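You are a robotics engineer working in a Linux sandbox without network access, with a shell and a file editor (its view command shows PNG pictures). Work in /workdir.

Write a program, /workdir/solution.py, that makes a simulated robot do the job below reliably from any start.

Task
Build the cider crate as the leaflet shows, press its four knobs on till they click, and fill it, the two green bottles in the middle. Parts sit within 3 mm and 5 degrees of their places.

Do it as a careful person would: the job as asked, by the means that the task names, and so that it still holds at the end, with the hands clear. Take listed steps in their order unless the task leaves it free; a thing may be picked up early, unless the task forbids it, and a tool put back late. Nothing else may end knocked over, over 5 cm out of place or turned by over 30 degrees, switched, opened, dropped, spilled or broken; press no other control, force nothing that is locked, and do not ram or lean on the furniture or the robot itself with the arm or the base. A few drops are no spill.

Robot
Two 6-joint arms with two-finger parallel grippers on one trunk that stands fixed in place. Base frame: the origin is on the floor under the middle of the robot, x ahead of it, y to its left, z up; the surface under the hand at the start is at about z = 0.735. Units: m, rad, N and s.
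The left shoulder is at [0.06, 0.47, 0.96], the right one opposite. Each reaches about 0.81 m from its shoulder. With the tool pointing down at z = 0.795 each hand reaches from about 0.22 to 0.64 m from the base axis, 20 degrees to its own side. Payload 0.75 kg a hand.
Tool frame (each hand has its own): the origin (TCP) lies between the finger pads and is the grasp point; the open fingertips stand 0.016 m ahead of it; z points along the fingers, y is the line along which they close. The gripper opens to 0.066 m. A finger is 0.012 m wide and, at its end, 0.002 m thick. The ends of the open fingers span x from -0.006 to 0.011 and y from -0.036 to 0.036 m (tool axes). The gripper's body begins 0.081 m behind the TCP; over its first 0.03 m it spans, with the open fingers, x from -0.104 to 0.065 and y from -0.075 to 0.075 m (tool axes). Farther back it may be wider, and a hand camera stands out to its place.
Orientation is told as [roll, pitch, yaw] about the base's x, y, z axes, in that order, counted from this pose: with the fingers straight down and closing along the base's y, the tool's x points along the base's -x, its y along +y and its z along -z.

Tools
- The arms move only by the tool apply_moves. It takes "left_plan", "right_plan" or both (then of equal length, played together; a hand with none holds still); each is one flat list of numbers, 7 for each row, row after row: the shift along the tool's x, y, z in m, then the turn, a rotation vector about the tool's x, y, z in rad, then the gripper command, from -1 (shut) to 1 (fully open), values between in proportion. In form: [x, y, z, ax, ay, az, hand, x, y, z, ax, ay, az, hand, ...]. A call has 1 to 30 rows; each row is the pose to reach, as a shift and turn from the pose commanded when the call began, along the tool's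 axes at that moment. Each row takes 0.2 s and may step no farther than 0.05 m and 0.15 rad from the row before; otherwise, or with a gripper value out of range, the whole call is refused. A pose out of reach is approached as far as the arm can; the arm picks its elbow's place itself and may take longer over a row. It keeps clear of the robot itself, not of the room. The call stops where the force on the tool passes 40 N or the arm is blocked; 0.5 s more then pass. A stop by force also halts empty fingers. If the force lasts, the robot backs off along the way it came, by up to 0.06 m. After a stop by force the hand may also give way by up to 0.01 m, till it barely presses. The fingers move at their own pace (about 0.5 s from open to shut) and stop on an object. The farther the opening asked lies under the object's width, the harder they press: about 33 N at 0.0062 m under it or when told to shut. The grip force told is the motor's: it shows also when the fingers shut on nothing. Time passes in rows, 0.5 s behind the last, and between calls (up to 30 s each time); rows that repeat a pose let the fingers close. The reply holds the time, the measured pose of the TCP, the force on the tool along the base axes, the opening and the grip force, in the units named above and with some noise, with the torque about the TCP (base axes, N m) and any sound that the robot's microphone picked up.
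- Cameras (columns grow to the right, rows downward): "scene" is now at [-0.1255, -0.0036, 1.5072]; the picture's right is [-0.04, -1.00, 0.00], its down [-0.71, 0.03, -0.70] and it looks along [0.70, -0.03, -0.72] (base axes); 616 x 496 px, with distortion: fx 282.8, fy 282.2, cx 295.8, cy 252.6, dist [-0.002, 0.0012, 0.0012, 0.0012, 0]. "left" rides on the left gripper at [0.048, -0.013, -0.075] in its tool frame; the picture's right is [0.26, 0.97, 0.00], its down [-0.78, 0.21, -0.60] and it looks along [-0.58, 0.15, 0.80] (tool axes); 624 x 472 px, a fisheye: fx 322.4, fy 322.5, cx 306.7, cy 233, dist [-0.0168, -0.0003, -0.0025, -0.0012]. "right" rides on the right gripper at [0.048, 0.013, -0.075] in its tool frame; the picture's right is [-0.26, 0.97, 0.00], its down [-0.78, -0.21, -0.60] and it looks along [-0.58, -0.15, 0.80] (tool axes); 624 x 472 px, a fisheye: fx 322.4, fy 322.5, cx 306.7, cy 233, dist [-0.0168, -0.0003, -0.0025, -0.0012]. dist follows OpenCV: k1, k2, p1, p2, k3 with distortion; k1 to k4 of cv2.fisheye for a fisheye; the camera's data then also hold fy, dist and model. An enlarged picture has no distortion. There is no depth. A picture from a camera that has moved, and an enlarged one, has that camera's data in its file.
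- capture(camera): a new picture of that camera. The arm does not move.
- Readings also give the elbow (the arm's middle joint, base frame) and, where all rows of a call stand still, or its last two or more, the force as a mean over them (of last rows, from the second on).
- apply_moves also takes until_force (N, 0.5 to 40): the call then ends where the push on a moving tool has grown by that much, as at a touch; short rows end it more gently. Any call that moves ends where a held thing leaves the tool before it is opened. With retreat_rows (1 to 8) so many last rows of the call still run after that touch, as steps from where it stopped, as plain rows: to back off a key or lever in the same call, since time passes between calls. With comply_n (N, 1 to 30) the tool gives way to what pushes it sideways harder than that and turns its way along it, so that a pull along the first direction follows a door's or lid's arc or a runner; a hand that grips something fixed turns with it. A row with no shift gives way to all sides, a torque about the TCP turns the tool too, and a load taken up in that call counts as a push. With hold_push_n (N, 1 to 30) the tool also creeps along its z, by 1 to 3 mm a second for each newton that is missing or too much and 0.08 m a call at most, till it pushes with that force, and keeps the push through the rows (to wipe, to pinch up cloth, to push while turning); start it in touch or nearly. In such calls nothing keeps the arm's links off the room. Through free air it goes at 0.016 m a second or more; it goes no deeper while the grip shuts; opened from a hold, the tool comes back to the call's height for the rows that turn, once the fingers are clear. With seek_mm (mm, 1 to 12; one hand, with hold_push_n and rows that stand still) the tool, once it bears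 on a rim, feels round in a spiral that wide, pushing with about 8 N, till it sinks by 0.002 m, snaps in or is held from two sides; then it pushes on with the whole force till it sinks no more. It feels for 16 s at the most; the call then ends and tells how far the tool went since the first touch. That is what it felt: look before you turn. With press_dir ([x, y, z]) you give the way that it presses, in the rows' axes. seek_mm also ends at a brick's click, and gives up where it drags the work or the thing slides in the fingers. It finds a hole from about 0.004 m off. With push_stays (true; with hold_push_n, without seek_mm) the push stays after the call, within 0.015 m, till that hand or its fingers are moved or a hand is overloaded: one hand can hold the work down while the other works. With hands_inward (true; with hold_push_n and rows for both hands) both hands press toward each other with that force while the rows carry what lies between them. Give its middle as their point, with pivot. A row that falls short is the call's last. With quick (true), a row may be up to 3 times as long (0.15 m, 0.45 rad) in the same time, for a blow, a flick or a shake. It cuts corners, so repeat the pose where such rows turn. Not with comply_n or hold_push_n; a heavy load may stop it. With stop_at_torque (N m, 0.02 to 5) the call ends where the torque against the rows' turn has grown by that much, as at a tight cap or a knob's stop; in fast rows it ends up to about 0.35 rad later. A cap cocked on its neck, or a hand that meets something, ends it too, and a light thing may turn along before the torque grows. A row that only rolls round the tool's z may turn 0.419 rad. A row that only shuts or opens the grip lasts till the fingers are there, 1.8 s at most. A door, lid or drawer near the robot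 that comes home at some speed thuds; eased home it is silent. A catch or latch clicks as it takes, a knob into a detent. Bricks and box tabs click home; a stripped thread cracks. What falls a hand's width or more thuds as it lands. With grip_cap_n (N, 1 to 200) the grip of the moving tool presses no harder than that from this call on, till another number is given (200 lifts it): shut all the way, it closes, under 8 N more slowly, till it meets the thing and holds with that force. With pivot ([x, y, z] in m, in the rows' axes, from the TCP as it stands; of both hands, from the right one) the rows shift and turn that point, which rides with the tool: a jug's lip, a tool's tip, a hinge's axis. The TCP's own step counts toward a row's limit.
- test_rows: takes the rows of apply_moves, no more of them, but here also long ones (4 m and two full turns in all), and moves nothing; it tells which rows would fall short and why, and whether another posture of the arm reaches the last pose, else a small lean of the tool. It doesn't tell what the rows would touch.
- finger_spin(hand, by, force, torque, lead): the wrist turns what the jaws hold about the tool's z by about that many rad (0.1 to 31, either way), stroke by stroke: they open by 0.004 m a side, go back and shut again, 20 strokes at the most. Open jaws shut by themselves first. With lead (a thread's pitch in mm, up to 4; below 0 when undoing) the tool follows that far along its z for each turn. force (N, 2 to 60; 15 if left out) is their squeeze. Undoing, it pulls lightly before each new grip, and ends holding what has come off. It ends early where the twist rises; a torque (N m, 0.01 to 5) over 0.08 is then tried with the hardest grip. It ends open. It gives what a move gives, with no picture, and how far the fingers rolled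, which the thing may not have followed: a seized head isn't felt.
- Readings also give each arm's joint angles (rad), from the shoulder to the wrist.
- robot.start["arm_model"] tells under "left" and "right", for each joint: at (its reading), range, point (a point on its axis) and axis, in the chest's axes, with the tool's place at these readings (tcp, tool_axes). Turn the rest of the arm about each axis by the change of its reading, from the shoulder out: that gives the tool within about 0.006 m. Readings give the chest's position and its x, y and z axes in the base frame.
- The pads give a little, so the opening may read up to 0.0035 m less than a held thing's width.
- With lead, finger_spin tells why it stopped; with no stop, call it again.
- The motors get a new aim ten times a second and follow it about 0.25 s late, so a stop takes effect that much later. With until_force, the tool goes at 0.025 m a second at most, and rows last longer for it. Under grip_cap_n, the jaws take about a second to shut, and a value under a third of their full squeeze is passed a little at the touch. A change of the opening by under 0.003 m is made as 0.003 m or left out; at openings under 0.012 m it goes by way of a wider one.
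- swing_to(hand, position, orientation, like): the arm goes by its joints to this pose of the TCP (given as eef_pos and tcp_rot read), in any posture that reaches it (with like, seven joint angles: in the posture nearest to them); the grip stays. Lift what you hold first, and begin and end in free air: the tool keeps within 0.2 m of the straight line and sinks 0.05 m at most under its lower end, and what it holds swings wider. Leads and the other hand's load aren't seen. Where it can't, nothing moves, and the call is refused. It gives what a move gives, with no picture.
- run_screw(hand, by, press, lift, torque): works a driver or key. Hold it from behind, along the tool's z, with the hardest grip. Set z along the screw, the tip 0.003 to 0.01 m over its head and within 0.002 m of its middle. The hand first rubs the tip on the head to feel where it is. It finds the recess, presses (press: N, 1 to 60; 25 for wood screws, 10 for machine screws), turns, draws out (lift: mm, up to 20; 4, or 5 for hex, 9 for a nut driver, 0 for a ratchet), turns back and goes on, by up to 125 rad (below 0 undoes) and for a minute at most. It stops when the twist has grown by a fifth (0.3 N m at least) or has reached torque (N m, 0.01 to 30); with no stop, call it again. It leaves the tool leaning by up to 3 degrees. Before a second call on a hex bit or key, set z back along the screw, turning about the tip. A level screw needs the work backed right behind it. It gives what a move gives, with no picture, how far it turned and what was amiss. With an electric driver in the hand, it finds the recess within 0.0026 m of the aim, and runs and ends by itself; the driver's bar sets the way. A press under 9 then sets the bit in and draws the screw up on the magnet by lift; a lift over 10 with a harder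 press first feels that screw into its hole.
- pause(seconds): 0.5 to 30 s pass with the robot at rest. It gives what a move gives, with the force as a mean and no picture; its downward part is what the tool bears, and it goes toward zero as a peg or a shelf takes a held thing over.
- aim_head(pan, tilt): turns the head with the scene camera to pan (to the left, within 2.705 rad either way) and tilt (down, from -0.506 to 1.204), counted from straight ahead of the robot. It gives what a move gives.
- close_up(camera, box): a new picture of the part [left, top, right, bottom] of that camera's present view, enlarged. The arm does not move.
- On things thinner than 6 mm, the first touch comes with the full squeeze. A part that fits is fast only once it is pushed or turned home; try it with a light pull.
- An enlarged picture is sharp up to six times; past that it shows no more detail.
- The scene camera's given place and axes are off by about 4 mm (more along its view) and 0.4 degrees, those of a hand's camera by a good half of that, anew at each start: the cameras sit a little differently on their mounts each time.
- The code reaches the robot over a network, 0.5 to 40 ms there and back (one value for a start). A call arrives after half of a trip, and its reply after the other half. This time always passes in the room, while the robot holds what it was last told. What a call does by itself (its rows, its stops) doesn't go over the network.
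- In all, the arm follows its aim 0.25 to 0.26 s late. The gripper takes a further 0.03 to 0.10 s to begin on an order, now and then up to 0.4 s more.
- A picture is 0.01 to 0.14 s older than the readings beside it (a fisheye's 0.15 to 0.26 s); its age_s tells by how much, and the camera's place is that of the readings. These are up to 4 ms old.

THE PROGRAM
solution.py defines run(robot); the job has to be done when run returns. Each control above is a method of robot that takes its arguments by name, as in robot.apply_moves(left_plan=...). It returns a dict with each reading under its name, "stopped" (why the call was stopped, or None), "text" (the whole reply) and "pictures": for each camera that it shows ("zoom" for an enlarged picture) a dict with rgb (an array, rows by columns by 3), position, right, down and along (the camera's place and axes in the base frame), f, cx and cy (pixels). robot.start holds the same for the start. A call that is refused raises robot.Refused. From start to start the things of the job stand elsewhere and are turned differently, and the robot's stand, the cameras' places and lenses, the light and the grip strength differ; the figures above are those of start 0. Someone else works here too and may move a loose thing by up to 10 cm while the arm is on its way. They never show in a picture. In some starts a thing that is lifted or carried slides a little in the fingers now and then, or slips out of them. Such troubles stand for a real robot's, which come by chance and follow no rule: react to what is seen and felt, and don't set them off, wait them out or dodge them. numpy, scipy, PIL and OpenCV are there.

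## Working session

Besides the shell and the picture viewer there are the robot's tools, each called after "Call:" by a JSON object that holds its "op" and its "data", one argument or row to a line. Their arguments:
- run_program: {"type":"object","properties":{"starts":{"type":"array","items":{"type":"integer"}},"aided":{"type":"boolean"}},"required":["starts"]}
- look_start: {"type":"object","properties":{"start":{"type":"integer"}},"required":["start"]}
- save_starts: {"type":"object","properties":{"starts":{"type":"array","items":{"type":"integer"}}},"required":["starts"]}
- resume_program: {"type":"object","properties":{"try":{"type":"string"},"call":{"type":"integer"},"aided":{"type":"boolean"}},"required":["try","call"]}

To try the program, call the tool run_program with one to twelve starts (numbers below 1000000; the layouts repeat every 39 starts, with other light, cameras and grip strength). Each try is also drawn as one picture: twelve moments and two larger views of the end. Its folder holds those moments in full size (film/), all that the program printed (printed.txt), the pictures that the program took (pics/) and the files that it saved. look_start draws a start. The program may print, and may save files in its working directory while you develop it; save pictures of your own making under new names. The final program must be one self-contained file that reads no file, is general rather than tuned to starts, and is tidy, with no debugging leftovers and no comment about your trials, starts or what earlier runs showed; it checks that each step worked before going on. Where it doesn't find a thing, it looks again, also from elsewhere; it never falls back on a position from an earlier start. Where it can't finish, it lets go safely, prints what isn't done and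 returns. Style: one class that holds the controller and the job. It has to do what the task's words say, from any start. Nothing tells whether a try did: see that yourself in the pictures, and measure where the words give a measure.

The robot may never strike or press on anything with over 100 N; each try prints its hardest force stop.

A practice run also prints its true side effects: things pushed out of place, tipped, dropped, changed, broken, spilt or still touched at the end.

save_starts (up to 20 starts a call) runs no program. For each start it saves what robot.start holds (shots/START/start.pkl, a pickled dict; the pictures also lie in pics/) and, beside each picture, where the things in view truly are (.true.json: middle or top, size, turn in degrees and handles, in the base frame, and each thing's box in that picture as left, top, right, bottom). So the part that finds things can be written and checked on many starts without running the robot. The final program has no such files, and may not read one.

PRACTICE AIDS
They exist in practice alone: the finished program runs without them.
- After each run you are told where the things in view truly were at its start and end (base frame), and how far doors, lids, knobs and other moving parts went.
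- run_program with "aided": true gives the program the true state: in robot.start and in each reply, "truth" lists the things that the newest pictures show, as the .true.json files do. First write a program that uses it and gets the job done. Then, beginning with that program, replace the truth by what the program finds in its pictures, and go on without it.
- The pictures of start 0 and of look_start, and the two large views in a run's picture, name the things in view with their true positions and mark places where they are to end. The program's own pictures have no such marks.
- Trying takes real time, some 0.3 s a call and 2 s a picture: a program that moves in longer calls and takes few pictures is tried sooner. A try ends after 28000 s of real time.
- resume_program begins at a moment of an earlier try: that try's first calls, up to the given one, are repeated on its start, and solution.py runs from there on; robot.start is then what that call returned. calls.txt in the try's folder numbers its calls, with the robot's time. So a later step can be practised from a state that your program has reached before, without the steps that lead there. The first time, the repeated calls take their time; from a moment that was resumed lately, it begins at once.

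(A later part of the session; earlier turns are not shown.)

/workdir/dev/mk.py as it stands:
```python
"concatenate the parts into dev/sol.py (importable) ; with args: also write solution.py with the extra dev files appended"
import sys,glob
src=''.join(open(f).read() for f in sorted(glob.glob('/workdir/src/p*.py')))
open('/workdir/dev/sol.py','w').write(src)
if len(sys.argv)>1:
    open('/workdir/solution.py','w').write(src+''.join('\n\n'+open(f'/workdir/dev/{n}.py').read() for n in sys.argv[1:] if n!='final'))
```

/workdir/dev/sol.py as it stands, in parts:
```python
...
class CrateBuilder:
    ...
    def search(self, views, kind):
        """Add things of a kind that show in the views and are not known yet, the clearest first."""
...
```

Call:
{"op": "run_program", "data": {
  "starts": [254,257],
  "aided": true
}}

```text
start 254: the program ran to its end; ended at 1409 s after 864 calls; force stops 0; side effects: none; picture: runs/050_start254/film.png
truly, at the start (base frame, m): crate floor middle [0.51, -0.09, 0.785], turned -74.0 degrees; short slat middle [0.559, 0.095, 0.744], turned -5.0 degrees; long slat middle [0.419, 0.35, 0.744], turned -178.0 degrees; short slat middle [0.565, 0.143, 0.744], turned -2.0 degrees; long slat middle [0.351, 0.177, 0.744], turned -91.0 degrees; short slat middle [0.586, 0.215, 0.744], turned 7.0 degrees; long slat middle [0.275, -0.045, 0.744], turned -91.0 degrees; short slat middle [0.614, 0.288, 0.744], turned -11.0 degrees; long slat middle [0.345, -0.107, 0.744], turned -82.0 degrees; cross divider middle [0.34, -0.28, 0.773], turned 0.0 degrees; cross divider middle [0.34, -0.33, 0.773], turned 0.0 degrees; stubby cider bottle middle [0.466, -0.302, 0.82], turned -122.0 degrees; stubby apple juice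 bottle middle [0.486, -0.407, 0.82], turned -78.0 degrees; stubby cider bottle middle [0.451, -0.513, 0.82], turned -100.0 degrees; stubby cider bottle middle [0.735, -0.373, 0.82], turned -100.0 degrees; stubby apple juice bottle middle [0.611, -0.313, 0.82], turned -73.0 degrees
truly, at the end (base frame, m): crate floor middle [0.397, -0.704, 0.785], turned -179.0 degrees; short slat middle [0.507, -0.703, 0.758], turned 91.0 degrees; long slat middle [0.395, -0.628, 0.812], turned 1.0 degrees; short slat middle [0.286, -0.706, 0.758], turned 91.0 degrees; long slat middle [0.398, -0.781, 0.812], turned -179.0 degrees; short slat middle [0.507, -0.702, 0.794], turned 91.0 degrees; long slat middle [0.398, -0.78, 0.776], turned -179.0 degrees; short slat middle [0.286, -0.706, 0.794], turned 91.0 degrees; long slat middle [0.395, -0.628, 0.776], turned -179.0 degrees; cross divider middle [0.431, -0.704, 0.779], turned -89.0 degrees; cross divider middle [0.363, -0.705, 0.779], turned -89.0 degrees; stubby cider bottle middle [0.465, -0.737, 0.834], turned 118.0 degrees; stubby apple juice bottle middle [0.397, -0.738, 0.834], turned 149.0 degrees; stubby cider bottle middle [0.463, -0.669, 0.834], turned 141.0 degrees; stubby cider bottle middle [0.326, -0.67, 0.834], turned -114.0 degrees; stubby apple juice bottle middle [0.396, -0.67, 0.834], turned -162.0 degrees
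Looking anew: a short is not where it was
The crate is built, its knobs have clicked and it is filled.
real 1493 s, in calls 1310 s; open sites 0

start 257: the program ran to its end; ended at 1367 s after 900 calls; force stops 0; side effects: none; picture: runs/050_start257/film.png
truly, at the start (base frame, m): crate floor middle [0.507, 0.105, 0.785], turned -86.0 degrees; short slat middle [0.475, 0.282, 0.744], turned 11.0 degrees; long slat middle [0.302, 0.422, 0.744], turned -86.0 degrees; short slat middle [0.503, 0.356, 0.744], turned 8.0 degrees; long slat middle [0.352, 0.376, 0.744], turned -90.0 degrees; short slat middle [0.551, 0.423, 0.744], turned 2.0 degrees; long slat middle [0.297, 0.114, 0.744], turned -95.0 degrees; short slat middle [0.497, 0.567, 0.744], turned 135.0 degrees; long slat middle [0.365, 0.114, 0.744], turned -86.0 degrees; cross divider middle [0.34, -0.08, 0.773], turned 0.0 degrees; cross divider middle [0.34, -0.13, 0.773], turned 0.0 degrees; stubby cider bottle middle [0.562, -0.081, 0.82], turned -78.0 degrees; stubby apple juice bottle middle [0.467, -0.108, 0.82], turned 1.0 degrees; stubby cider bottle middle [0.442, -0.237, 0.82], turned 152.0 degrees; stubby cider bottle middle [0.685, -0.174, 0.82], turned -122.0 degrees; stubby apple juice bottle middle [0.579, -0.177, 0.82], turned 1.0 degrees
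truly, at the end (base frame, m): crate floor middle [0.367, 0.08, 0.785], turned 0.0 degrees; short slat middle [0.477, 0.081, 0.794], turned -90.0 degrees; long slat middle [0.368, 0.004, 0.812], turned -180.0 degrees; short slat middle [0.256, 0.079, 0.758], turned -90.0 degrees; long slat middle [0.366, 0.156, 0.812], turned 0.0 degrees; short slat middle [0.256, 0.08, 0.794], turned -90.0 degrees; long slat middle [0.367, 0.004, 0.776], turned -180.0 degrees; short slat middle [0.477, 0.081, 0.758], turned -90.0 degrees; long slat middle [0.366, 0.156, 0.776], turned 0.0 degrees; cross divider middle [0.401, 0.081, 0.779], turned 90.0 degrees; cross divider middle [0.333, 0.08, 0.779], turned 91.0 degrees; stubby cider bottle middle [0.435, 0.047, 0.834], turned -20.0 degrees; stubby apple juice bottle middle [0.367, 0.113, 0.834], turned 76.0 degrees; stubby cider bottle middle [0.434, 0.115, 0.834], turned -72.0 degrees; stubby cider bottle middle [0.298, 0.046, 0.834], turned -118.0 degrees; stubby apple juice bottle middle [0.365, 0.047, 0.834], turned 31.0 degrees
Looking anew: the right arm was stopped: stopped in row 12 (right hand): the held thing left the tool; the commanded pose is now the measured one
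The crate is built, its knobs have clicked and it is filled.
real 1508 s, in calls 1333 s; open sites 0
```

```bash
cd /workdir && grep -n "WAY\|PRESS\|TROUBLE" runs/050_start254/log.txt | cut -c1-190 | sed -n '12,42p'; cat > solution.py <<'E'
def run(robot):
    print(robot.start["text"][:600])
    robot.capture(camera="scene")
E
```

```text
306:[293 535s] WAY right long (2, 0, 0.076)  cost 0.1 lean 0 (0.2792 -0.0419 0.7350 yaw -91.0 tilt 0.0) (0.4023 -0.7766 0.7670 yaw -179.3 tilt 0.0)
344:[327 585s] WAY left short - RELAY cost 3.0 lean 20 (0.4769 0.0087 0.7350 yaw -62.0 tilt 0.0) (0.3900 -0.0500 0.7350 yaw -60.0 tilt 0.0)
368:[350 620s] WAY right short (3, -0.11, 0)  cost 0.5 lean 0 (0.3895 -0.0507 0.7350 yaw -60.2 tilt 0.0) (0.5115 -0.6993 0.7851 yaw 91.0 tilt 0.0)
405:[384 676s] WAY left short - RELAY cost 3.3 lean 10 (0.6189 0.2925 0.7350 yaw -11.4 tilt 0.0) (0.3900 0.0000 0.7350 yaw -90.0 tilt 0.0)
428:[406 712s] WAY right short (3, 0.11, 0)  cost 0.5 lean 0 (0.3900 -0.0003 0.7350 yaw -90.3 tilt 0.0) (0.2947 -0.7033 0.7851 yaw 90.6 tilt 0.0)
461:[435 764s] WAY right long (4, 0, 0.076)  cost 1.9 lean 40 (0.3546 0.1807 0.7350 yaw -91.2 tilt 0.0) (0.4019 -0.7776 0.8031 yaw -179.0 tilt 0.0)
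493:[463 809s] WAY left long - RELAY cost 2.7 lean 0 (0.4226 0.3538 0.7350 yaw -177.7 tilt 0.0) (0.2900 0.0250 0.7350 yaw 90.0 tilt 0.0)
515:[483 841s] WAY right long (4, 0, -0.076)  cost 0.0 lean 0 (0.2905 0.0237 0.7350 yaw 89.8 tilt 0.0) (0.3985 -0.6255 0.8031 yaw 0.9 tilt 0.0)
548:[512 891s] WAY right knob (5, -0.11, 0.076)  cost 0.5 lean 0 (0.3609 -0.4272 0.7350 yaw 0.0 tilt 0.0) (0.5112 -0.7763 0.8211 yaw 135.9 tilt 0.0)
572:[535 930s] PRESS (5, -0.11, 0.076)
585:[545 941s] PRESSED True
586:[545 941s] WAY right knob (5, -0.11, -0.076)  cost 0.8 lean 12 (0.3513 -0.5529 0.7350 yaw 0.0 tilt 0.0) (0.5088 -0.6240 0.8212 yaw -179.2 tilt 0.0)
611:[567 976s] PRESS (5, -0.11, -0.076)
623:[576 986s] PRESSED True
624:[576 986s] WAY right knob (5, 0.11, 0.076)  cost 0.9 lean 12 (0.2754 -0.5084 0.7350 yaw 0.0 tilt 0.0) (0.2909 -0.7791 0.8212 yaw -14.2 tilt 0.0)
653:[602 1025s] PRESS (5, 0.11, 0.076)
666:[612 1036s] PRESSED True
667:[612 1036s] WAY right knob (5, 0.11, -0.076)  cost 2.6 lean 42 (0.4202 -0.3983 0.7350 yaw 0.0 tilt 0.0) (0.2881 -0.6289 0.8212 yaw -73.7 tilt 0.0)
692:[634 1070s] PRESS (5, 0.11, -0.076)
708:[647 1085s] PRESSED True
709:[647 1085s] WAY right bottle (6, -0.068, 0.034)  cost 0.0 lean 0 (0.4699 -0.2989 0.7350 yaw -0.0 tilt 0.0) (0.4688 -0.7351 0.7492 yaw -118.9 tilt 0.0)
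769:[700 1155s] WAY right bottle (6, -0.068, -0.034)  cost 0.0 lean 0 (0.4550 -0.5112 0.7350 yaw -0.0 tilt 0.0) (0.4671 -0.6668 0.7492 yaw -118.9 tilt 0.0)
803:[730 1197s] WAY right bottle (6, 0, 0.034)  cost 0.0 lean 0 (0.4893 -0.4042 0.7350 yaw -0.0 tilt 0.0) (0.4004 -0.7360 0.7493 yaw -133.9 tilt 0.0)
836:[759 1240s] WAY right bottle (6, 0, -0.034)  cost 0.4 lean 30 (0.6159 -0.3100 0.7350 yaw -0.0 tilt 0.0) (0.3990 -0.6680 0.7492 yaw -88.8 tilt 0.0)
874:[794 1292s] WAY right bottle (6, 0.068, 0.034)  cost 0.0 lean 0 (0.5447 -0.4854 0.7350 yaw -0.0 tilt 0.0) (0.3324 -0.7373 0.7493 yaw -133.8 tilt 0.0)
908:[823 1336s] WAY right bottle (6, 0.068, -0.034)  cost 5.7 lean 45 (0.7383 -0.3701 0.7350 yaw -0.0 tilt 0.0) (0.3310 -0.6693 0.7492 yaw -13.8 tilt 0.0)
```

Call:
{"op": "resume_program", "data": {
  "try": "049_start254",
  "call": 860
}}

```text
start 254: the program ran to its end; ended at 1393 s after 1 calls; force stops 0; side effects: porch crate knob2 on the floor; picture: runs/051_start254/film.png
truly, at the start (base frame, m): crate floor middle [0.51, -0.09, 0.785], turned -74.0 degrees; short slat middle [0.559, 0.095, 0.744], turned -5.0 degrees; long slat middle [0.419, 0.35, 0.744], turned -178.0 degrees; short slat middle [0.565, 0.143, 0.744], turned -2.0 degrees; long slat middle [0.351, 0.177, 0.744], turned -91.0 degrees; short slat middle [0.586, 0.215, 0.744], turned 7.0 degrees; long slat middle [0.275, -0.045, 0.744], turned -91.0 degrees; short slat middle [0.614, 0.288, 0.744], turned -11.0 degrees; long slat middle [0.345, -0.107, 0.744], turned -82.0 degrees; cross divider middle [0.34, -0.28, 0.773], turned 0.0 degrees; cross divider middle [0.34, -0.33, 0.773], turned 0.0 degrees; stubby cider bottle middle [0.466, -0.302, 0.82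], turned -122.0 degrees; stubby apple juice bottle middle [0.486, -0.407, 0.82], turned -78.0 degrees; stubby cider bottle middle [0.451, -0.513, 0.82], turned -100.0 degrees; stubby cider bottle middle [0.735, -0.373, 0.82], turned -100.0 degrees; stubby apple juice bottle middle [0.611, -0.313, 0.82], turned -73.0 degrees
truly, at the end (base frame, m): crate floor middle [0.401, -0.707, 0.785], turned -179.0 degrees; short slat middle [0.291, -0.708, 0.758], turned -89.0 degrees; long slat middle [0.4, -0.63, 0.812], turned 1.0 degrees; short slat middle [0.511, -0.704, 0.794], turned 91.0 degrees; long slat middle [0.402, -0.783, 0.812], turned -179.0 degrees; short slat middle [0.511, -0.704, 0.758], turned -89.0 degrees; long slat middle [0.402, -0.783, 0.776], turned -179.0 degrees; short slat middle [0.291, -0.708, 0.794], turned 91.0 degrees; long slat middle [0.4, -0.63, 0.776], turned -179.0 degrees; cross divider middle [0.436, -0.707, 0.779], turned -89.0 degrees; cross divider middle [0.367, -0.707, 0.779], turned -89.0 degrees; stubby cider bottle middle [0.466, -0.302, 0.82], turned -122.0 degrees; stubby apple juice bottle middle [0.486, -0.407, 0.82], turned -78.0 degrees; stubby cider bottle middle [0.451, -0.513, 0.82], turned -100.0 degrees; stubby cider bottle middle [0.735, -0.373, 0.82], turned -100.0 degrees; stubby apple juice bottle middle [0.611, -0.313, 0.82], turned -73.0 degrees
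taken
```

```bash
cd /workdir && cp dev/final_048.py solution.py; ls runs/051_start254 runs/051_start254/film; ls runs/051_start254/pics | wc -l; ls runs/051_start254/pics | tail -5; awk '$1>500' runs/051_start254/calls.txt | awk '{k=$4; if(k!=p){printf "%s:%s@%s ", $1, substr(k,1,3), int($2)}; p=k}' | fold -w 200
```

```text
runs/051_start254:
calls.txt
film
film.png
pics
printed.txt
solution.py

runs/051_start254/film:
00_0s.png
01_68s.png
02_114s.png
03_165s.png
04_241s.png
05_335s.png
06_519s.png
07_730s.png
08_946s.png
09_1106s.png
10_1298s.png
11_1393s.png
4
917_left.json
917_left.png
918_scene.json
918_scene.png
501:app@806 503:cap@807 504:clo@808 505:app@809 513:cap@821 514:app@823 521:cap@836 522:clo@836 523:app@838 537:cap@854 538:clo@854 539:app@856 547:cap@871 548:app@872 554:cap@882 555:clo@882 556:app@
883 568:cap@898 569:clo@898 570:app@899 580:cap@914 581:app@915 588:cap@926 589:clo@926 590:app@928 601:cap@942 602:clo@942 603:app@943 610:swi@951 611:app@952 612:swi@953 613:app@954 617:clo@962 620:
app@967 621:cap@967 622:clo@967 623:app@968 630:swi@976 631:app@977 632:swi@978 633:app@979 636:clo@984 639:app@989 640:cap@989 641:clo@989 642:app@991 649:swi@999 650:app@999 651:swi@1000 652:app@100
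1 655:clo@1006 658:app@1018 660:cap@1022 661:app@1023 668:cap@1034 669:clo@1034 670:app@1036 680:cap@1048 681:clo@1048 682:app@1049 689:swi@1057 690:app@1058 691:swi@1059 692:app@1060 695:clo@1066 698
:app@1070 699:cap@1070 700:clo@1070 701:app@1072 708:swi@1080 709:app@1081 710:swi@1081 711:app@1082 714:clo@1087 717:app@1092 718:cap@1092 719:clo@1092 720:app@1094 727:swi@1102 728:app@1102 729:swi@
1103 730:app@1104 733:clo@1109 736:app@1115 737:cap@1115 738:app@1120 740:cap@1125 741:app@1130 743:cap@1133 744:app@1137 746:cap@1140 747:app@1144 750:cap@1150 751:app@1155 755:cap@1162 756:app@1167 
759:cap@1172 760:app@1176 762:cap@1179 763:swi@1180 764:app@1181 765:swi@1181 766:app@1182 768:clo@1186 771:app@1192 772:cap@1192 773:app@1197 775:cap@1201 776:app@1206 778:cap@1209 779:app@1213 781:c
ap@1217 782:app@1220 785:cap@1226 786:app@1231 790:cap@1239 791:app@1244 794:cap@1248 795:app@1252 797:cap@1256 798:swi@1257 799:app@1258 800:swi@1258 801:app@1260 803:clo@1263 806:app@1269 807:cap@12
69 808:app@1274 810:cap@1279 811:app@1284 813:cap@1287 814:app@1291 816:cap@1294 817:app@1298 820:cap@1304 821:app@1309 825:cap@1316 826:app@1322 829:cap@1326 830:app@1330 832:cap@1333 833:swi@1334 83
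4:app@1335 835:swi@1336 836:app@1337 838:clo@1340 841:app@1346 842:cap@1346 843:app@1351 845:cap@1355 846:app@1360 848:cap@1363 849:app@1367 851:cap@1370 852:app@1374 855:cap@1380 856:app@1385 860:cap
@1393 
```

View /workdir/runs/051_start254/film.png

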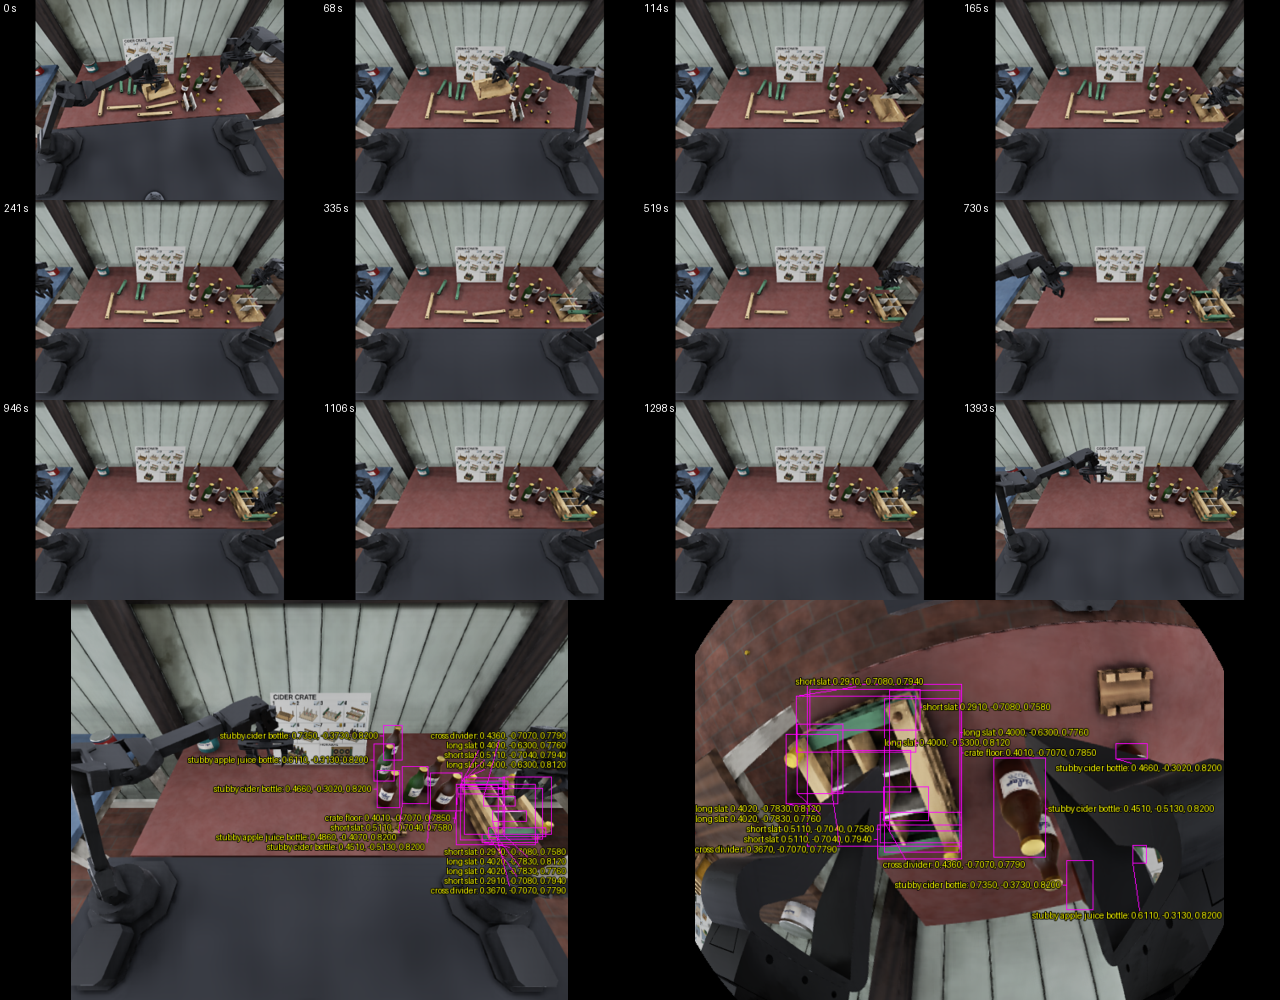

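```bash
cd /workdir && cat > solution.py <<'E'
def run(robot):
    print(robot.start["text"][:900])
    r = robot.capture(camera="right")
    robot.close_up(camera="scene", box=[460, 170, 610, 290])
    r = robot.pause(seconds=0.5)
    print(r["text"])
E
```

```text
(no output)
```

Call:
{"op": "resume_program", "data": {
  "try": "049_start254",
  "call": 602
}}

```text
start 254: the program ran to its end; ended at 943 s after 3 calls; force stops 0; side effects: none; picture: runs/052_start254/film.png
truly, at the start (base frame, m): crate floor middle [0.51, -0.09, 0.785], turned -74.0 degrees; short slat middle [0.559, 0.095, 0.744], turned -5.0 degrees; long slat middle [0.419, 0.35, 0.744], turned -178.0 degrees; short slat middle [0.565, 0.143, 0.744], turned -2.0 degrees; long slat middle [0.351, 0.177, 0.744], turned -91.0 degrees; short slat middle [0.586, 0.215, 0.744], turned 7.0 degrees; long slat middle [0.275, -0.045, 0.744], turned -91.0 degrees; short slat middle [0.614, 0.288, 0.744], turned -11.0 degrees; long slat middle [0.345, -0.107, 0.744], turned -82.0 degrees; cross divider middle [0.34, -0.28, 0.773], turned 0.0 degrees; cross divider middle [0.34, -0.33, 0.773], turned 0.0 degrees; stubby cider bottle middle [0.466, -0.302, 0.82], turned -122.0 degrees; stubby apple juice bottle middle [0.486, -0.407, 0.82], turned -78.0 degrees; stubby cider bottle middle [0.451, -0.513, 0.82], turned -100.0 degrees; stubby cider bottle middle [0.735, -0.373, 0.82], turned -100.0 degrees; stubby apple juice bottle middle [0.611, -0.313, 0.82], turned -73.0 degrees
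truly, at the end (base frame, m): crate floor middle [0.401, -0.707, 0.785], turned -179.0 degrees; short slat middle [0.291, -0.708, 0.758], turned -89.0 degrees; long slat middle [0.4, -0.63, 0.812], turned 1.0 degrees; short slat middle [0.511, -0.704, 0.794], turned 91.0 degrees; long slat middle [0.402, -0.783, 0.812], turned -179.0 degrees; short slat middle [0.511, -0.704, 0.758], turned -89.0 degrees; long slat middle [0.402, -0.783, 0.776], turned -179.0 degrees; short slat middle [0.291, -0.708, 0.794], turned 91.0 degrees; long slat middle [0.399, -0.63, 0.776], turned -179.0 degrees; cross divider middle [0.436, -0.706, 0.779], turned -89.0 degrees; cross divider middle [0.366, -0.707, 0.779], turned -89.0 degrees; stubby cider bottle middle [0.466, -0.302, 0.82], turned -122.0 degrees; stubby apple juice bottle middle [0.486, -0.407, 0.82], turned -78.0 degrees; stubby cider bottle middle [0.451, -0.513, 0.82], turned -100.0 degrees; stubby cider bottle middle [0.735, -0.373, 0.82], turned -100.0 degrees; stubby apple juice bottle middle [0.611, -0.313, 0.82], turned -73.0 degrees
4.99 times; it has an f, cx and cy of its own
time: 943.3
left_eef_pos: [0.257, 0.5438, 1.0395]
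left_tcp_rot: [-0.031, -0.03, -0.028]
left_contact_force: [-0.5, -0.1, 0.4]
left_mean force: [0.18, -0.22, -0.01]
left_torque: [0.0, -0.02, -0.01]
left_opening: 0.0357
left_gripper_force: 0.0
left_joint angles: [-0.398, -0.503, 0.0, 2.115, 0.042, 1.517, -0.429]
left_elbow: [-0.0251, 0.434, 1.2521]
right_eef_pos: [0.2913, -0.6314, 0.8854]
right_tcp_rot: [-0.019, 0.012, -1.832]
right_contact_force: [0.1, -0.6, 3.6]
right_mean force: [1.1, -0.67, 4.05]
right_torque: [0.1, 0.26, 0.04]
right_opening: 0.0365
right_gripper_force: 0.1
right_joint angles: [-0.613, -0.051, 0.0, 2.255, 0.007, 0.96, 1.215]
right_elbow: [0.0959, -0.4961, 1.2631]
chest position: [0.0002, 0.0, 0.9601]
chest axes: [[1.0, 0.0, 0.0], [0.0, 1.0, 0.0], [0.0, 0.0, 1.0]]
head pan, tilt: [0.002, 0.918]
```

```bash
cd /workdir && cp dev/final_048.py solution.py; ls runs/052_start254/pics; cat mont.py; python mont.py v/a.png 2 1.3 runs/052_start254/pics/*right.png runs/052_start254/pics/*zoom*.png; ls -la v/a.png
```

```text
651_zoom.json
651_zoom.png
652_right.json
652_right.png
653_zoom.json
653_zoom.png
import sys
from PIL import Image
def mont(files, out, cols=2, scale=1.0):
    ims=[Image.open(f).convert('RGB') for f in files]
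    ims=[i.resize((int(i.width*scale),int(i.height*scale)),Image.LANCZOS) for i in ims]
    w=max(i.width for i in ims); h=max(i.height for i in ims)
    rows=(len(ims)+cols-1)//cols
    M=Image.new('RGB',(w*cols,h*rows))
    for k,i in enumerate(ims): M.paste(i,((k%cols)*w,(k//cols)*h))
    M.save(out)
if __name__=='__main__':
    mont(sys.argv[4:], sys.argv[1], int(sys.argv[2]), float(sys.argv[3]))
-rw-r--r-- 1 agent agent 2101374 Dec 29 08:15 v/a.png
```

View /workdir/v/a.png

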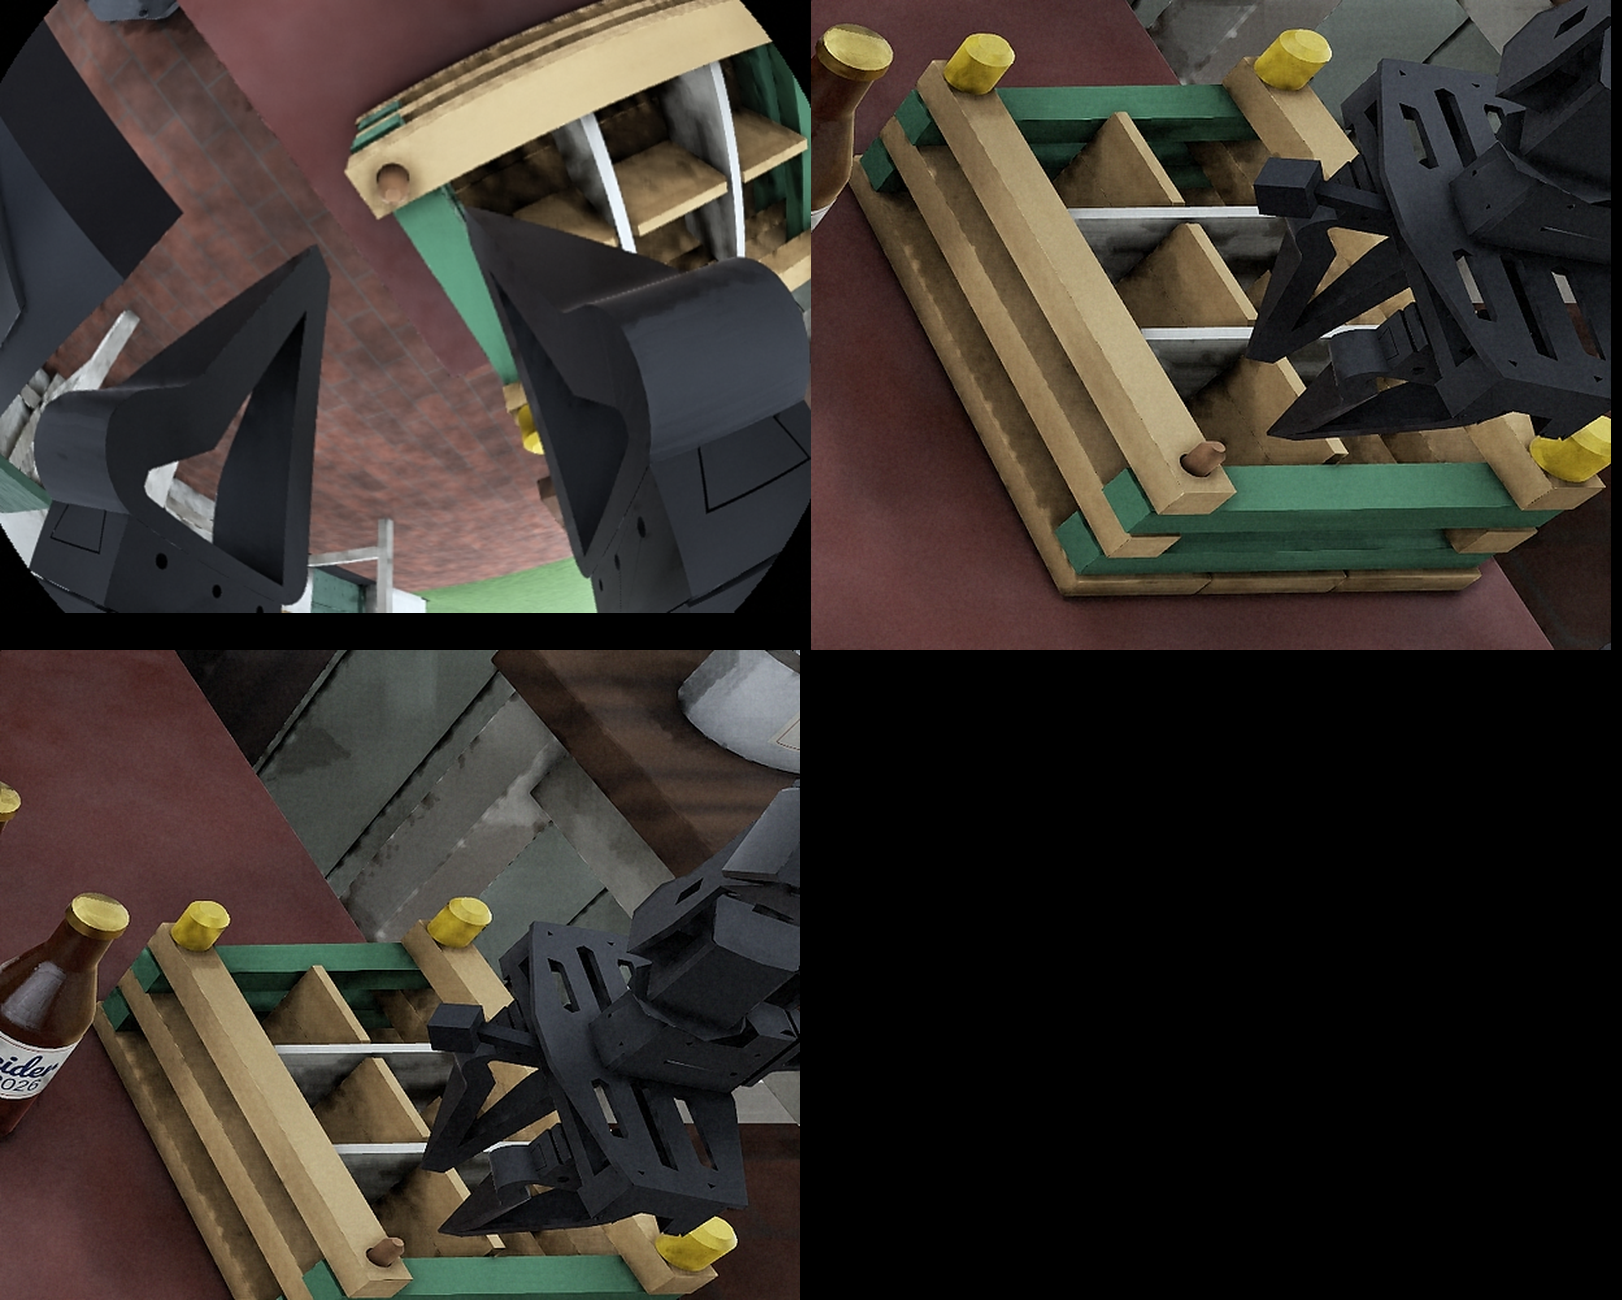

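```bash
cd /workdir; cat > dev/probe.py <<'E'
def run(robot):
    r = robot.capture(camera="right")
    robot.close_up(camera="scene", box=[490, 215, 594, 299])
    r = robot.pause(seconds=0.5)
    print(*[l for l in r["text"].split("\n") if l.startswith("right")], sep="\n")
E
cp dev/probe.py solution.py
```

```text
(no output)
```

Call:
{"op": "resume_program", "data": {
  "try": "049_start254",
  "call": 596
}}

```text
start 254: the program ran to its end; ended at 936 s after 3 calls; force stops 0; side effects: porch crate knob2 is still touched; picture: runs/053_start254/film.png
truly, at the start (base frame, m): crate floor middle [0.51, -0.09, 0.785], turned -74.0 degrees; short slat middle [0.559, 0.095, 0.744], turned -5.0 degrees; long slat middle [0.419, 0.35, 0.744], turned -178.0 degrees; short slat middle [0.565, 0.143, 0.744], turned -2.0 degrees; long slat middle [0.351, 0.177, 0.744], turned -91.0 degrees; short slat middle [0.586, 0.215, 0.744], turned 7.0 degrees; long slat middle [0.275, -0.045, 0.744], turned -91.0 degrees; short slat middle [0.614, 0.288, 0.744], turned -11.0 degrees; long slat middle [0.345, -0.107, 0.744], turned -82.0 degrees; cross divider middle [0.34, -0.28, 0.773], turned 0.0 degrees; cross divider middle [0.34, -0.33, 0.773], turned 0.0 degrees; stubby cider bottle middle [0.466, -0.302, 0.82], turned -122.0 degrees; stubby apple juice bottle middle [0.486, -0.407, 0.82], turned -78.0 degrees; stubby cider bottle middle [0.451, -0.513, 0.82], turned -100.0 degrees; stubby cider bottle middle [0.735, -0.373, 0.82], turned -100.0 degrees; stubby apple juice bottle middle [0.611, -0.313, 0.82], turned -73.0 degrees
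truly, at the end (base frame, m): crate floor middle [0.401, -0.707, 0.785], turned -179.0 degrees; short slat middle [0.291, -0.708, 0.758], turned -89.0 degrees; long slat middle [0.4, -0.63, 0.812], turned 1.0 degrees; short slat middle [0.511, -0.704, 0.794], turned 91.0 degrees; long slat middle [0.402, -0.783, 0.812], turned -179.0 degrees; short slat middle [0.511, -0.704, 0.758], turned -89.0 degrees; long slat middle [0.402, -0.783, 0.776], turned -179.0 degrees; short slat middle [0.291, -0.708, 0.794], turned 91.0 degrees; long slat middle [0.399, -0.63, 0.776], turned -179.0 degrees; cross divider middle [0.436, -0.706, 0.779], turned -89.0 degrees; cross divider middle [0.366, -0.707, 0.779], turned -89.0 degrees; stubby cider bottle middle [0.466, -0.302, 0.82], turned -122.0 degrees; stubby apple juice bottle middle [0.486, -0.407, 0.82], turned -78.0 degrees; stubby cider bottle middle [0.451, -0.513, 0.82], turned -100.0 degrees; stubby cider bottle middle [0.735, -0.373, 0.82], turned -100.0 degrees; stubby apple juice bottle middle [0.611, -0.313, 0.82], turned -73.0 degrees
right_eef_pos: [0.2917, -0.6242, 0.8507]
right_tcp_rot: [-0.012, -0.74, -1.836]
right_contact_force: [2.0, 3.1, 15.8]
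right_mean force: [1.52, 3.4, 15.45]
right_torque: [-0.17, 0.2, -0.2]
right_opening: 0.0194
right_gripper_force: 33.2
right_joint angles: [-0.093, 0.15, 0.0, 2.402, -0.908, 0.995, 2.421]
right_elbow: [0.1629, -0.48, 1.2479]
```

Call:
{"op": "resume_program", "data": {
  "try": "049_start254",
  "call": 591
}}

```text
start 254: the program ran to its end; ended at 931 s after 3 calls; force stops 0; side effects: porch crate knob2 is still touched; picture: runs/054_start254/film.png
truly, at the start (base frame, m): crate floor middle [0.51, -0.09, 0.785], turned -74.0 degrees; short slat middle [0.559, 0.095, 0.744], turned -5.0 degrees; long slat middle [0.419, 0.35, 0.744], turned -178.0 degrees; short slat middle [0.565, 0.143, 0.744], turned -2.0 degrees; long slat middle [0.351, 0.177, 0.744], turned -91.0 degrees; short slat middle [0.586, 0.215, 0.744], turned 7.0 degrees; long slat middle [0.275, -0.045, 0.744], turned -91.0 degrees; short slat middle [0.614, 0.288, 0.744], turned -11.0 degrees; long slat middle [0.345, -0.107, 0.744], turned -82.0 degrees; cross divider middle [0.34, -0.28, 0.773], turned 0.0 degrees; cross divider middle [0.34, -0.33, 0.773], turned 0.0 degrees; stubby cider bottle middle [0.466, -0.302, 0.82], turned -122.0 degrees; stubby apple juice bottle middle [0.486, -0.407, 0.82], turned -78.0 degrees; stubby cider bottle middle [0.451, -0.513, 0.82], turned -100.0 degrees; stubby cider bottle middle [0.735, -0.373, 0.82], turned -100.0 degrees; stubby apple juice bottle middle [0.611, -0.313, 0.82], turned -73.0 degrees
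truly, at the end (base frame, m): crate floor middle [0.399, -0.704, 0.785], turned -180.0 degrees; short slat middle [0.288, -0.704, 0.758], turned -90.0 degrees; long slat middle [0.398, -0.628, 0.812], turned 0.0 degrees; short slat middle [0.508, -0.703, 0.794], turned 90.0 degrees; long slat middle [0.398, -0.78, 0.812], turned -180.0 degrees; short slat middle [0.508, -0.703, 0.758], turned -90.0 degrees; long slat middle [0.398, -0.78, 0.776], turned -180.0 degrees; short slat middle [0.288, -0.704, 0.794], turned 90.0 degrees; long slat middle [0.398, -0.627, 0.776], turned -180.0 degrees; cross divider middle [0.433, -0.704, 0.779], turned -90.0 degrees; cross divider middle [0.364, -0.704, 0.779], turned -90.0 degrees; stubby cider bottle middle [0.466, -0.302, 0.82], turned -122.0 degrees; stubby apple juice bottle middle [0.486, -0.407, 0.82], turned -78.0 degrees; stubby cider bottle middle [0.451, -0.513, 0.82], turned -100.0 degrees; stubby cider bottle middle [0.735, -0.373, 0.82], turned -100.0 degrees; stubby apple juice bottle middle [0.611, -0.313, 0.82], turned -73.0 degrees
right_eef_pos: [0.2885, -0.6247, 0.8675]
right_tcp_rot: [-0.037, -0.74, -1.812]
right_contact_force: [-0.9, 0.2, 0.9]
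right_mean force: [-1.15, -0.22, 1.34]
right_torque: [0.09, -0.01, -0.04]
right_opening: 0.0209
right_gripper_force: 33.2
right_joint angles: [-0.096, 0.093, 0.0, 2.398, -0.873, 1.04, 2.339]
right_elbow: [0.1459, -0.478, 1.2529]
```

```bash
cd /workdir && cp dev/final_048.py solution.py; ls runs/05[34]_start254/pics; python mont.py v/a.png 2 1.1 runs/054_start254/pics/*right.png runs/054_start254/pics/*zoom*.png runs/053_start254/pics/*right.png runs/053_start254/pics/*zoom*.png
```

```text
runs/053_start254/pics:
646_right.json
646_right.png
647_zoom.json
647_zoom.png

runs/054_start254/pics:
641_right.json
641_right.png
642_zoom.json
642_zoom.png
```

View /workdir/v/a.png

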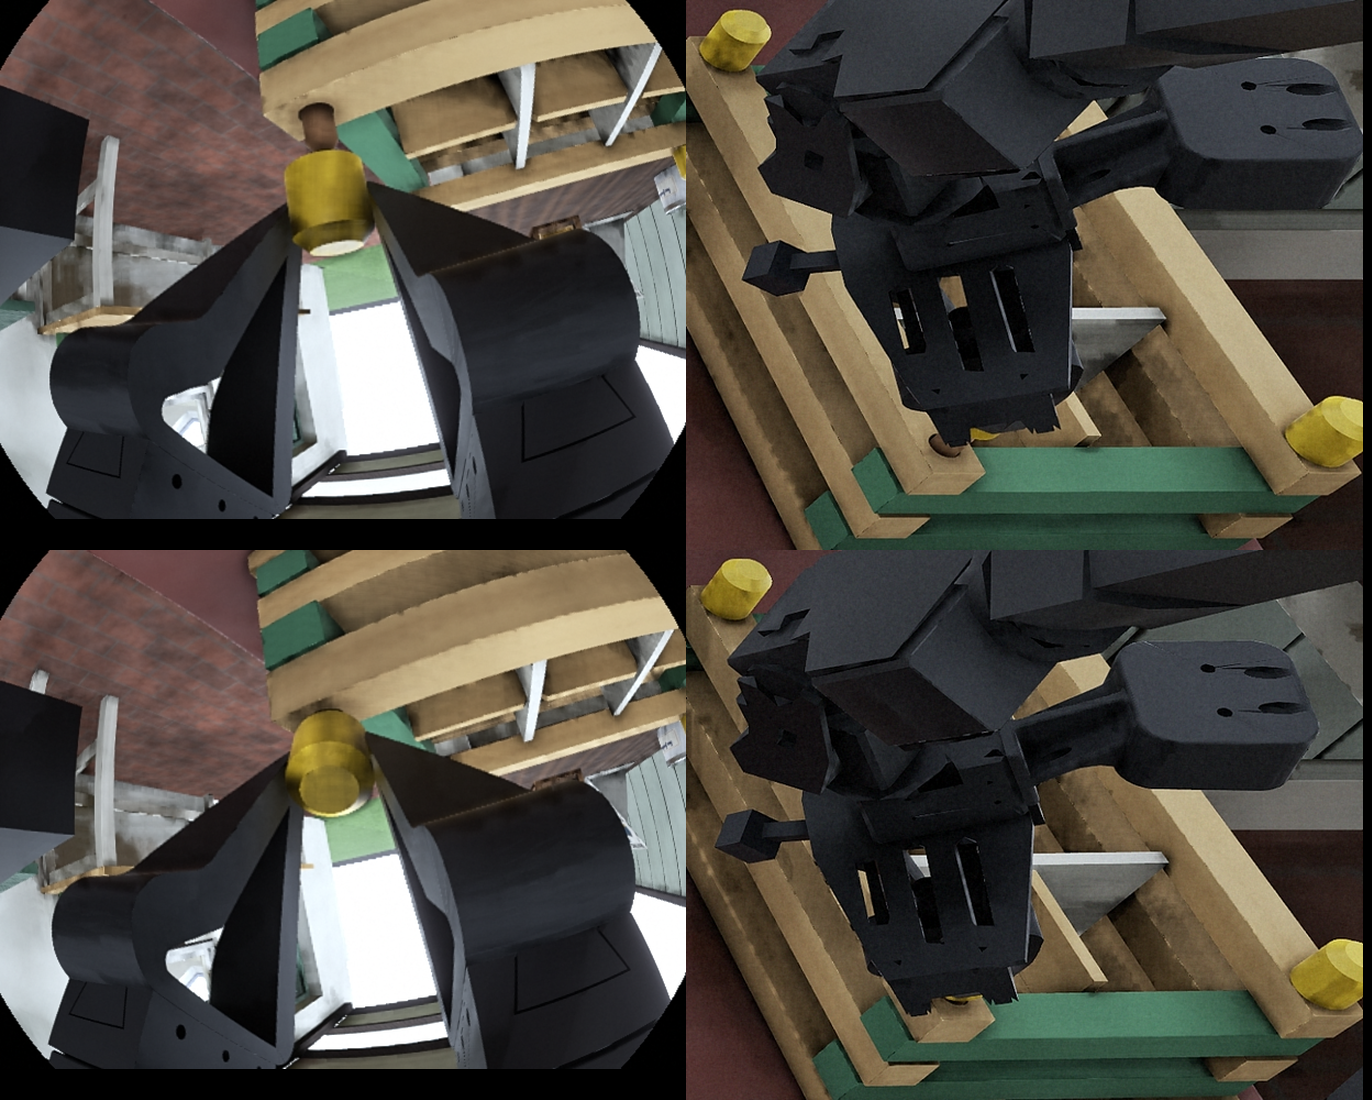

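```bash
cd /workdir && sed -n '667,692p' runs/050_start254/log.txt | cut -c1-170
```

```text
[612 1036s] WAY right knob (5, 0.11, -0.076)  cost 2.6 lean 42 (0.4202 -0.3983 0.7350 yaw 0.0 tilt 0.0) (0.2881 -0.6289 0.8212 yaw -73.7 tilt 0.0)
[614 1043s]       r 23 rows z 69.1 miss [-3.8 -1.3 -2.5] [2.4 9.1 4.9] F [1.5 1.3 2.9] open 49.8
[615 1043s]     look r hand [-0.6 -1.   0.9] [5.8 6.7 1.5] 22/39 0.39 all 431/654 REFUTED ['bottle 21/124 0.11']
[615 1043s]           knob [-0.3  0.4 -0. ] [-0. -0.  0.] sd [0.4 0.3 0.1] 42/44 0.92
[616 1045s]       r 1 rows z 47.3 miss [-3.1 -2.  -2.3] [-4.3 10.1  1.7] F [-5.3 -3.5  5.6] open 35.7
[617 1046s]       r 1 rows z 29.2 miss [-0.7 -0.8 -0.4] [ 1.9  3.2 -0.2] F [-5.  -2.9  5.2] open 35.7
[618 1047s]       r 1 rows z 23.8 miss [ 0.1 -0.6  1.2] [-2.3 -6.3 -2.4] F [-4.7 -2.4  4.3] open 35.7
[618 1047s]     lower 3 calls, ends [ 0.1 -0.6  1.2] [-2.3 -6.3 -2.4]
[620 1050s]       r 4 rows z 50.7 miss [1.1 2.  2. ] [-5.3 -5.7  5.4] F [ 5.6  3.1 -9.7] open 20.5
[621 1054s]       r 19 rows z 138.6 miss [ 1.1  0.8 -1.2] [ 8.4 -7.  -4.6] F [1.3 1.1 4.6] open 20.5
[623 1054s]     look r hand [-0.6 -1.  -0.4] [-3.4  2.3  1.1] 33/62 0.42 all 1588/1923
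[623 1054s]           crate [-0.3  0.5 -0. ] [-0.   0.  -1.5] sd [0.1 0.1 0. ] 814/994 0.78
[623 1054s]           knob [-1.4 -2.3 -1. ] [-3.3  2.7  1.1] sd [0.5 0.5 0.3] 22/35 0.54
[624 1057s]       r 1 rows z 132.6 miss [-0.9 -0.1  0.3] [0.8 0.  1.1] F [2.1 0.7 4.9] open 20.5
[625 1058s]       r 1 rows z 128.7 miss [-1.2 -0.1  0.4] [1.3 5.3 1.3] F [-1.9 -0.1  3.1] open 20.5
[626 1060s]       r 1 rows z 127.9 miss [-1.2  0.4 -0.4] [ 1.9  7.6 -2.2] F [-3.4  0.6  3.4] open 20.5
[627 1061s]       r 1 rows z 127.9 miss [ 0.5  0.5 -0.2] [-0.   0.6 -0.3] F [-1.2  0.6  2.9] open 20.5
[628 1062s]       r 1 rows z 126.5 miss [ 1.1 -1.2  1.1] [-7.2 -2.9  2.7] F [1.3 0.8 2.6] open 20.5
[629 1063s]       r 1 rows z 121.7 miss [ 0.1 -0.5 -0.7] [-2.6 -3.  -2.1] F [0.1 0.3 3.2] open 20.5
[630 1064s]       r 1 rows z 120.1 miss [ 0.6 -0.7  0.7] [-1.5 -3.1  1.9] F [0.7 1.4 3.7] open 20.5
[631 1065s]       r 1 rows z 110.7 miss [ 0.5 -0.7  1.3] [-3.4 -2.8 -4.7] F [1.1 0.4 7.5] open 20.5
[631 1065s]     lower 8 calls, ends [ 0.5 -0.8  0.3] [-3.4 -2.8 -4.7]
[632 1066s]       r 1 ROWS z 110.9 miss [ 0.2 -0.5  0.2] [-4.4 -1.8  4.7] F [1.1 0.5 5.6] open 20.5
[634 1070s]       r 5 rows z 163.0 miss [ 4.4 -1.4  2.9] [-7.6 -9.1  1.4] F [-0.4 -0.8 -6.6] open 35.7
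[634 1070s] PLACED knob True
[634 1070s] PRESS (5, 0.11, -0.076)
```

```bash
cd /workdir && python dev/mk.py && cat dev/viz.py | head -30; cat runs/054_start254/pics/641_right.json | head -c 700; echo; ls runs/050_start254 | grep -E "06[12]" | tr '\n' ' '
python - <<'E'
import glob,re,collections,numpy as np
rows=[]
for f in sorted(glob.glob('/workdir/runs/03[6-9]_*/log.txt')+glob.glob('/workdir/runs/050_*/log.txt')):
    L=open(f).read().split('\n')
    for i,l in enumerate(L):
        m=re.search(r'WAY \w+ knob \(5.*lean (\d+)',l)
        if not m: continue
        seg=[]
        for k in L[i+1:]:
            if ' WAY ' in k or 'PRESS' in k or 'TROUBLE' in k: break
            seg.append(k)
        idx=[j for j,k in enumerate(seg) if re.search(r'\]\s+knob \[',k)]
        if len(idx)<2: continue
        F=[(float(re.search(r'F \[\s*\S+\s+\S+\s+(\S+?)\s*\]',k)[1]),float(re.search(r'open (\S+)',k)[1])) for k in seg[idx[1]:] if ' rows ' in k and float(re.search(r'open (\S+)',k)[1])<25]
        ag=float(seg[idx[1]].split()[-1])
        rows.append((int(m[1]),F[-1][0]-F[0][0],F[-1][1]-F[0][1],ag))
r=np.array(rows)
for a in np.unique(r[:,0]):
    s=r[r[:,0]==a]; print(a,len(s),'dF q50,90,max',np.percentile(s[:,1],[50,90,100]).round(1),'dopen min',s[:,2].min().round(1),'agree min,q10,q50',np.percentile(s[:,3],[0,10,50]).round(2))
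E
```

```text
import numpy as np, cv2
from PIL import Image
def overlay(S, view, targets, scale=2, crop=None, robot=False):
    im=cv2.resize(view.picture['rgb'],None,fx=scale,fy=scale,interpolation=cv2.INTER_CUBIC)
    e=S.expected_edges(view,targets,4) if targets else None
    if e:
        at,st=S.edge_peaks(e,4); ok=((np.abs(at)<1.3)&(st>0)).any(1)
        for p,o in zip(e.pixels,ok):
            cv2.circle(im,tuple(int(round(v*16)) for v in (p+.5)*scale-.5),14,(0,255,255) if o else (255,0,255),-1,cv2.LINE_AA,4)
    if robot:
        eye=view.body.pose@view.mount
        for b in view.robot:
            P=S.carry(S.inverse(eye)@b.pose,b.shape.points); px=S.project(view.picture,P)
            for p in px[S.in_picture(view.picture,P,px,0)]: cv2.circle(im,tuple(int(round(v)) for v in (p+.5)*scale-.5),1,(255,255,0),-1)
    if crop: im=im[crop[1]*scale:crop[3]*scale,crop[0]*scale:crop[2]*scale]
    return im
def tile(ims,out,cols=2):
    w=max(i.shape[1] for i in ims);h=max(i.shape[0] for i in ims);M=np.zeros((h*((len(ims)+cols-1)//cols),w*cols,3),np.uint8)
    for k,i in enumerate(ims): M[(k//cols)*h:(k//cols)*h+i.shape[0],(k%cols)*w:(k%cols)*w+i.shape[1]]=i
    Image.fromarray(M).save(out)
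{"position": [0.3234, -0.5448, 0.89], "right": [0.8867, -0.4384, 0.1472], "down": [-0.2188, -0.1172, 0.9687], "along": [-0.4075, -0.8911, -0.1997], "f": 322.4, "cx": 306.7, "cy": 233.0, "fy": 322.5, "dist": [-0.0168, -0.0003, -0.0025, -0.0012], "model": "fisheye", "age_s": 0.218}
look_0615.jpg look_0615.pkl look_0623.jpg look_0623.pkl state_0612.pkl truth_0615.pkl truth_0623.pkl Traceback (most recent call last):
  File "<stdin>", line 16, in <module>
IndexError: list index out of range
```

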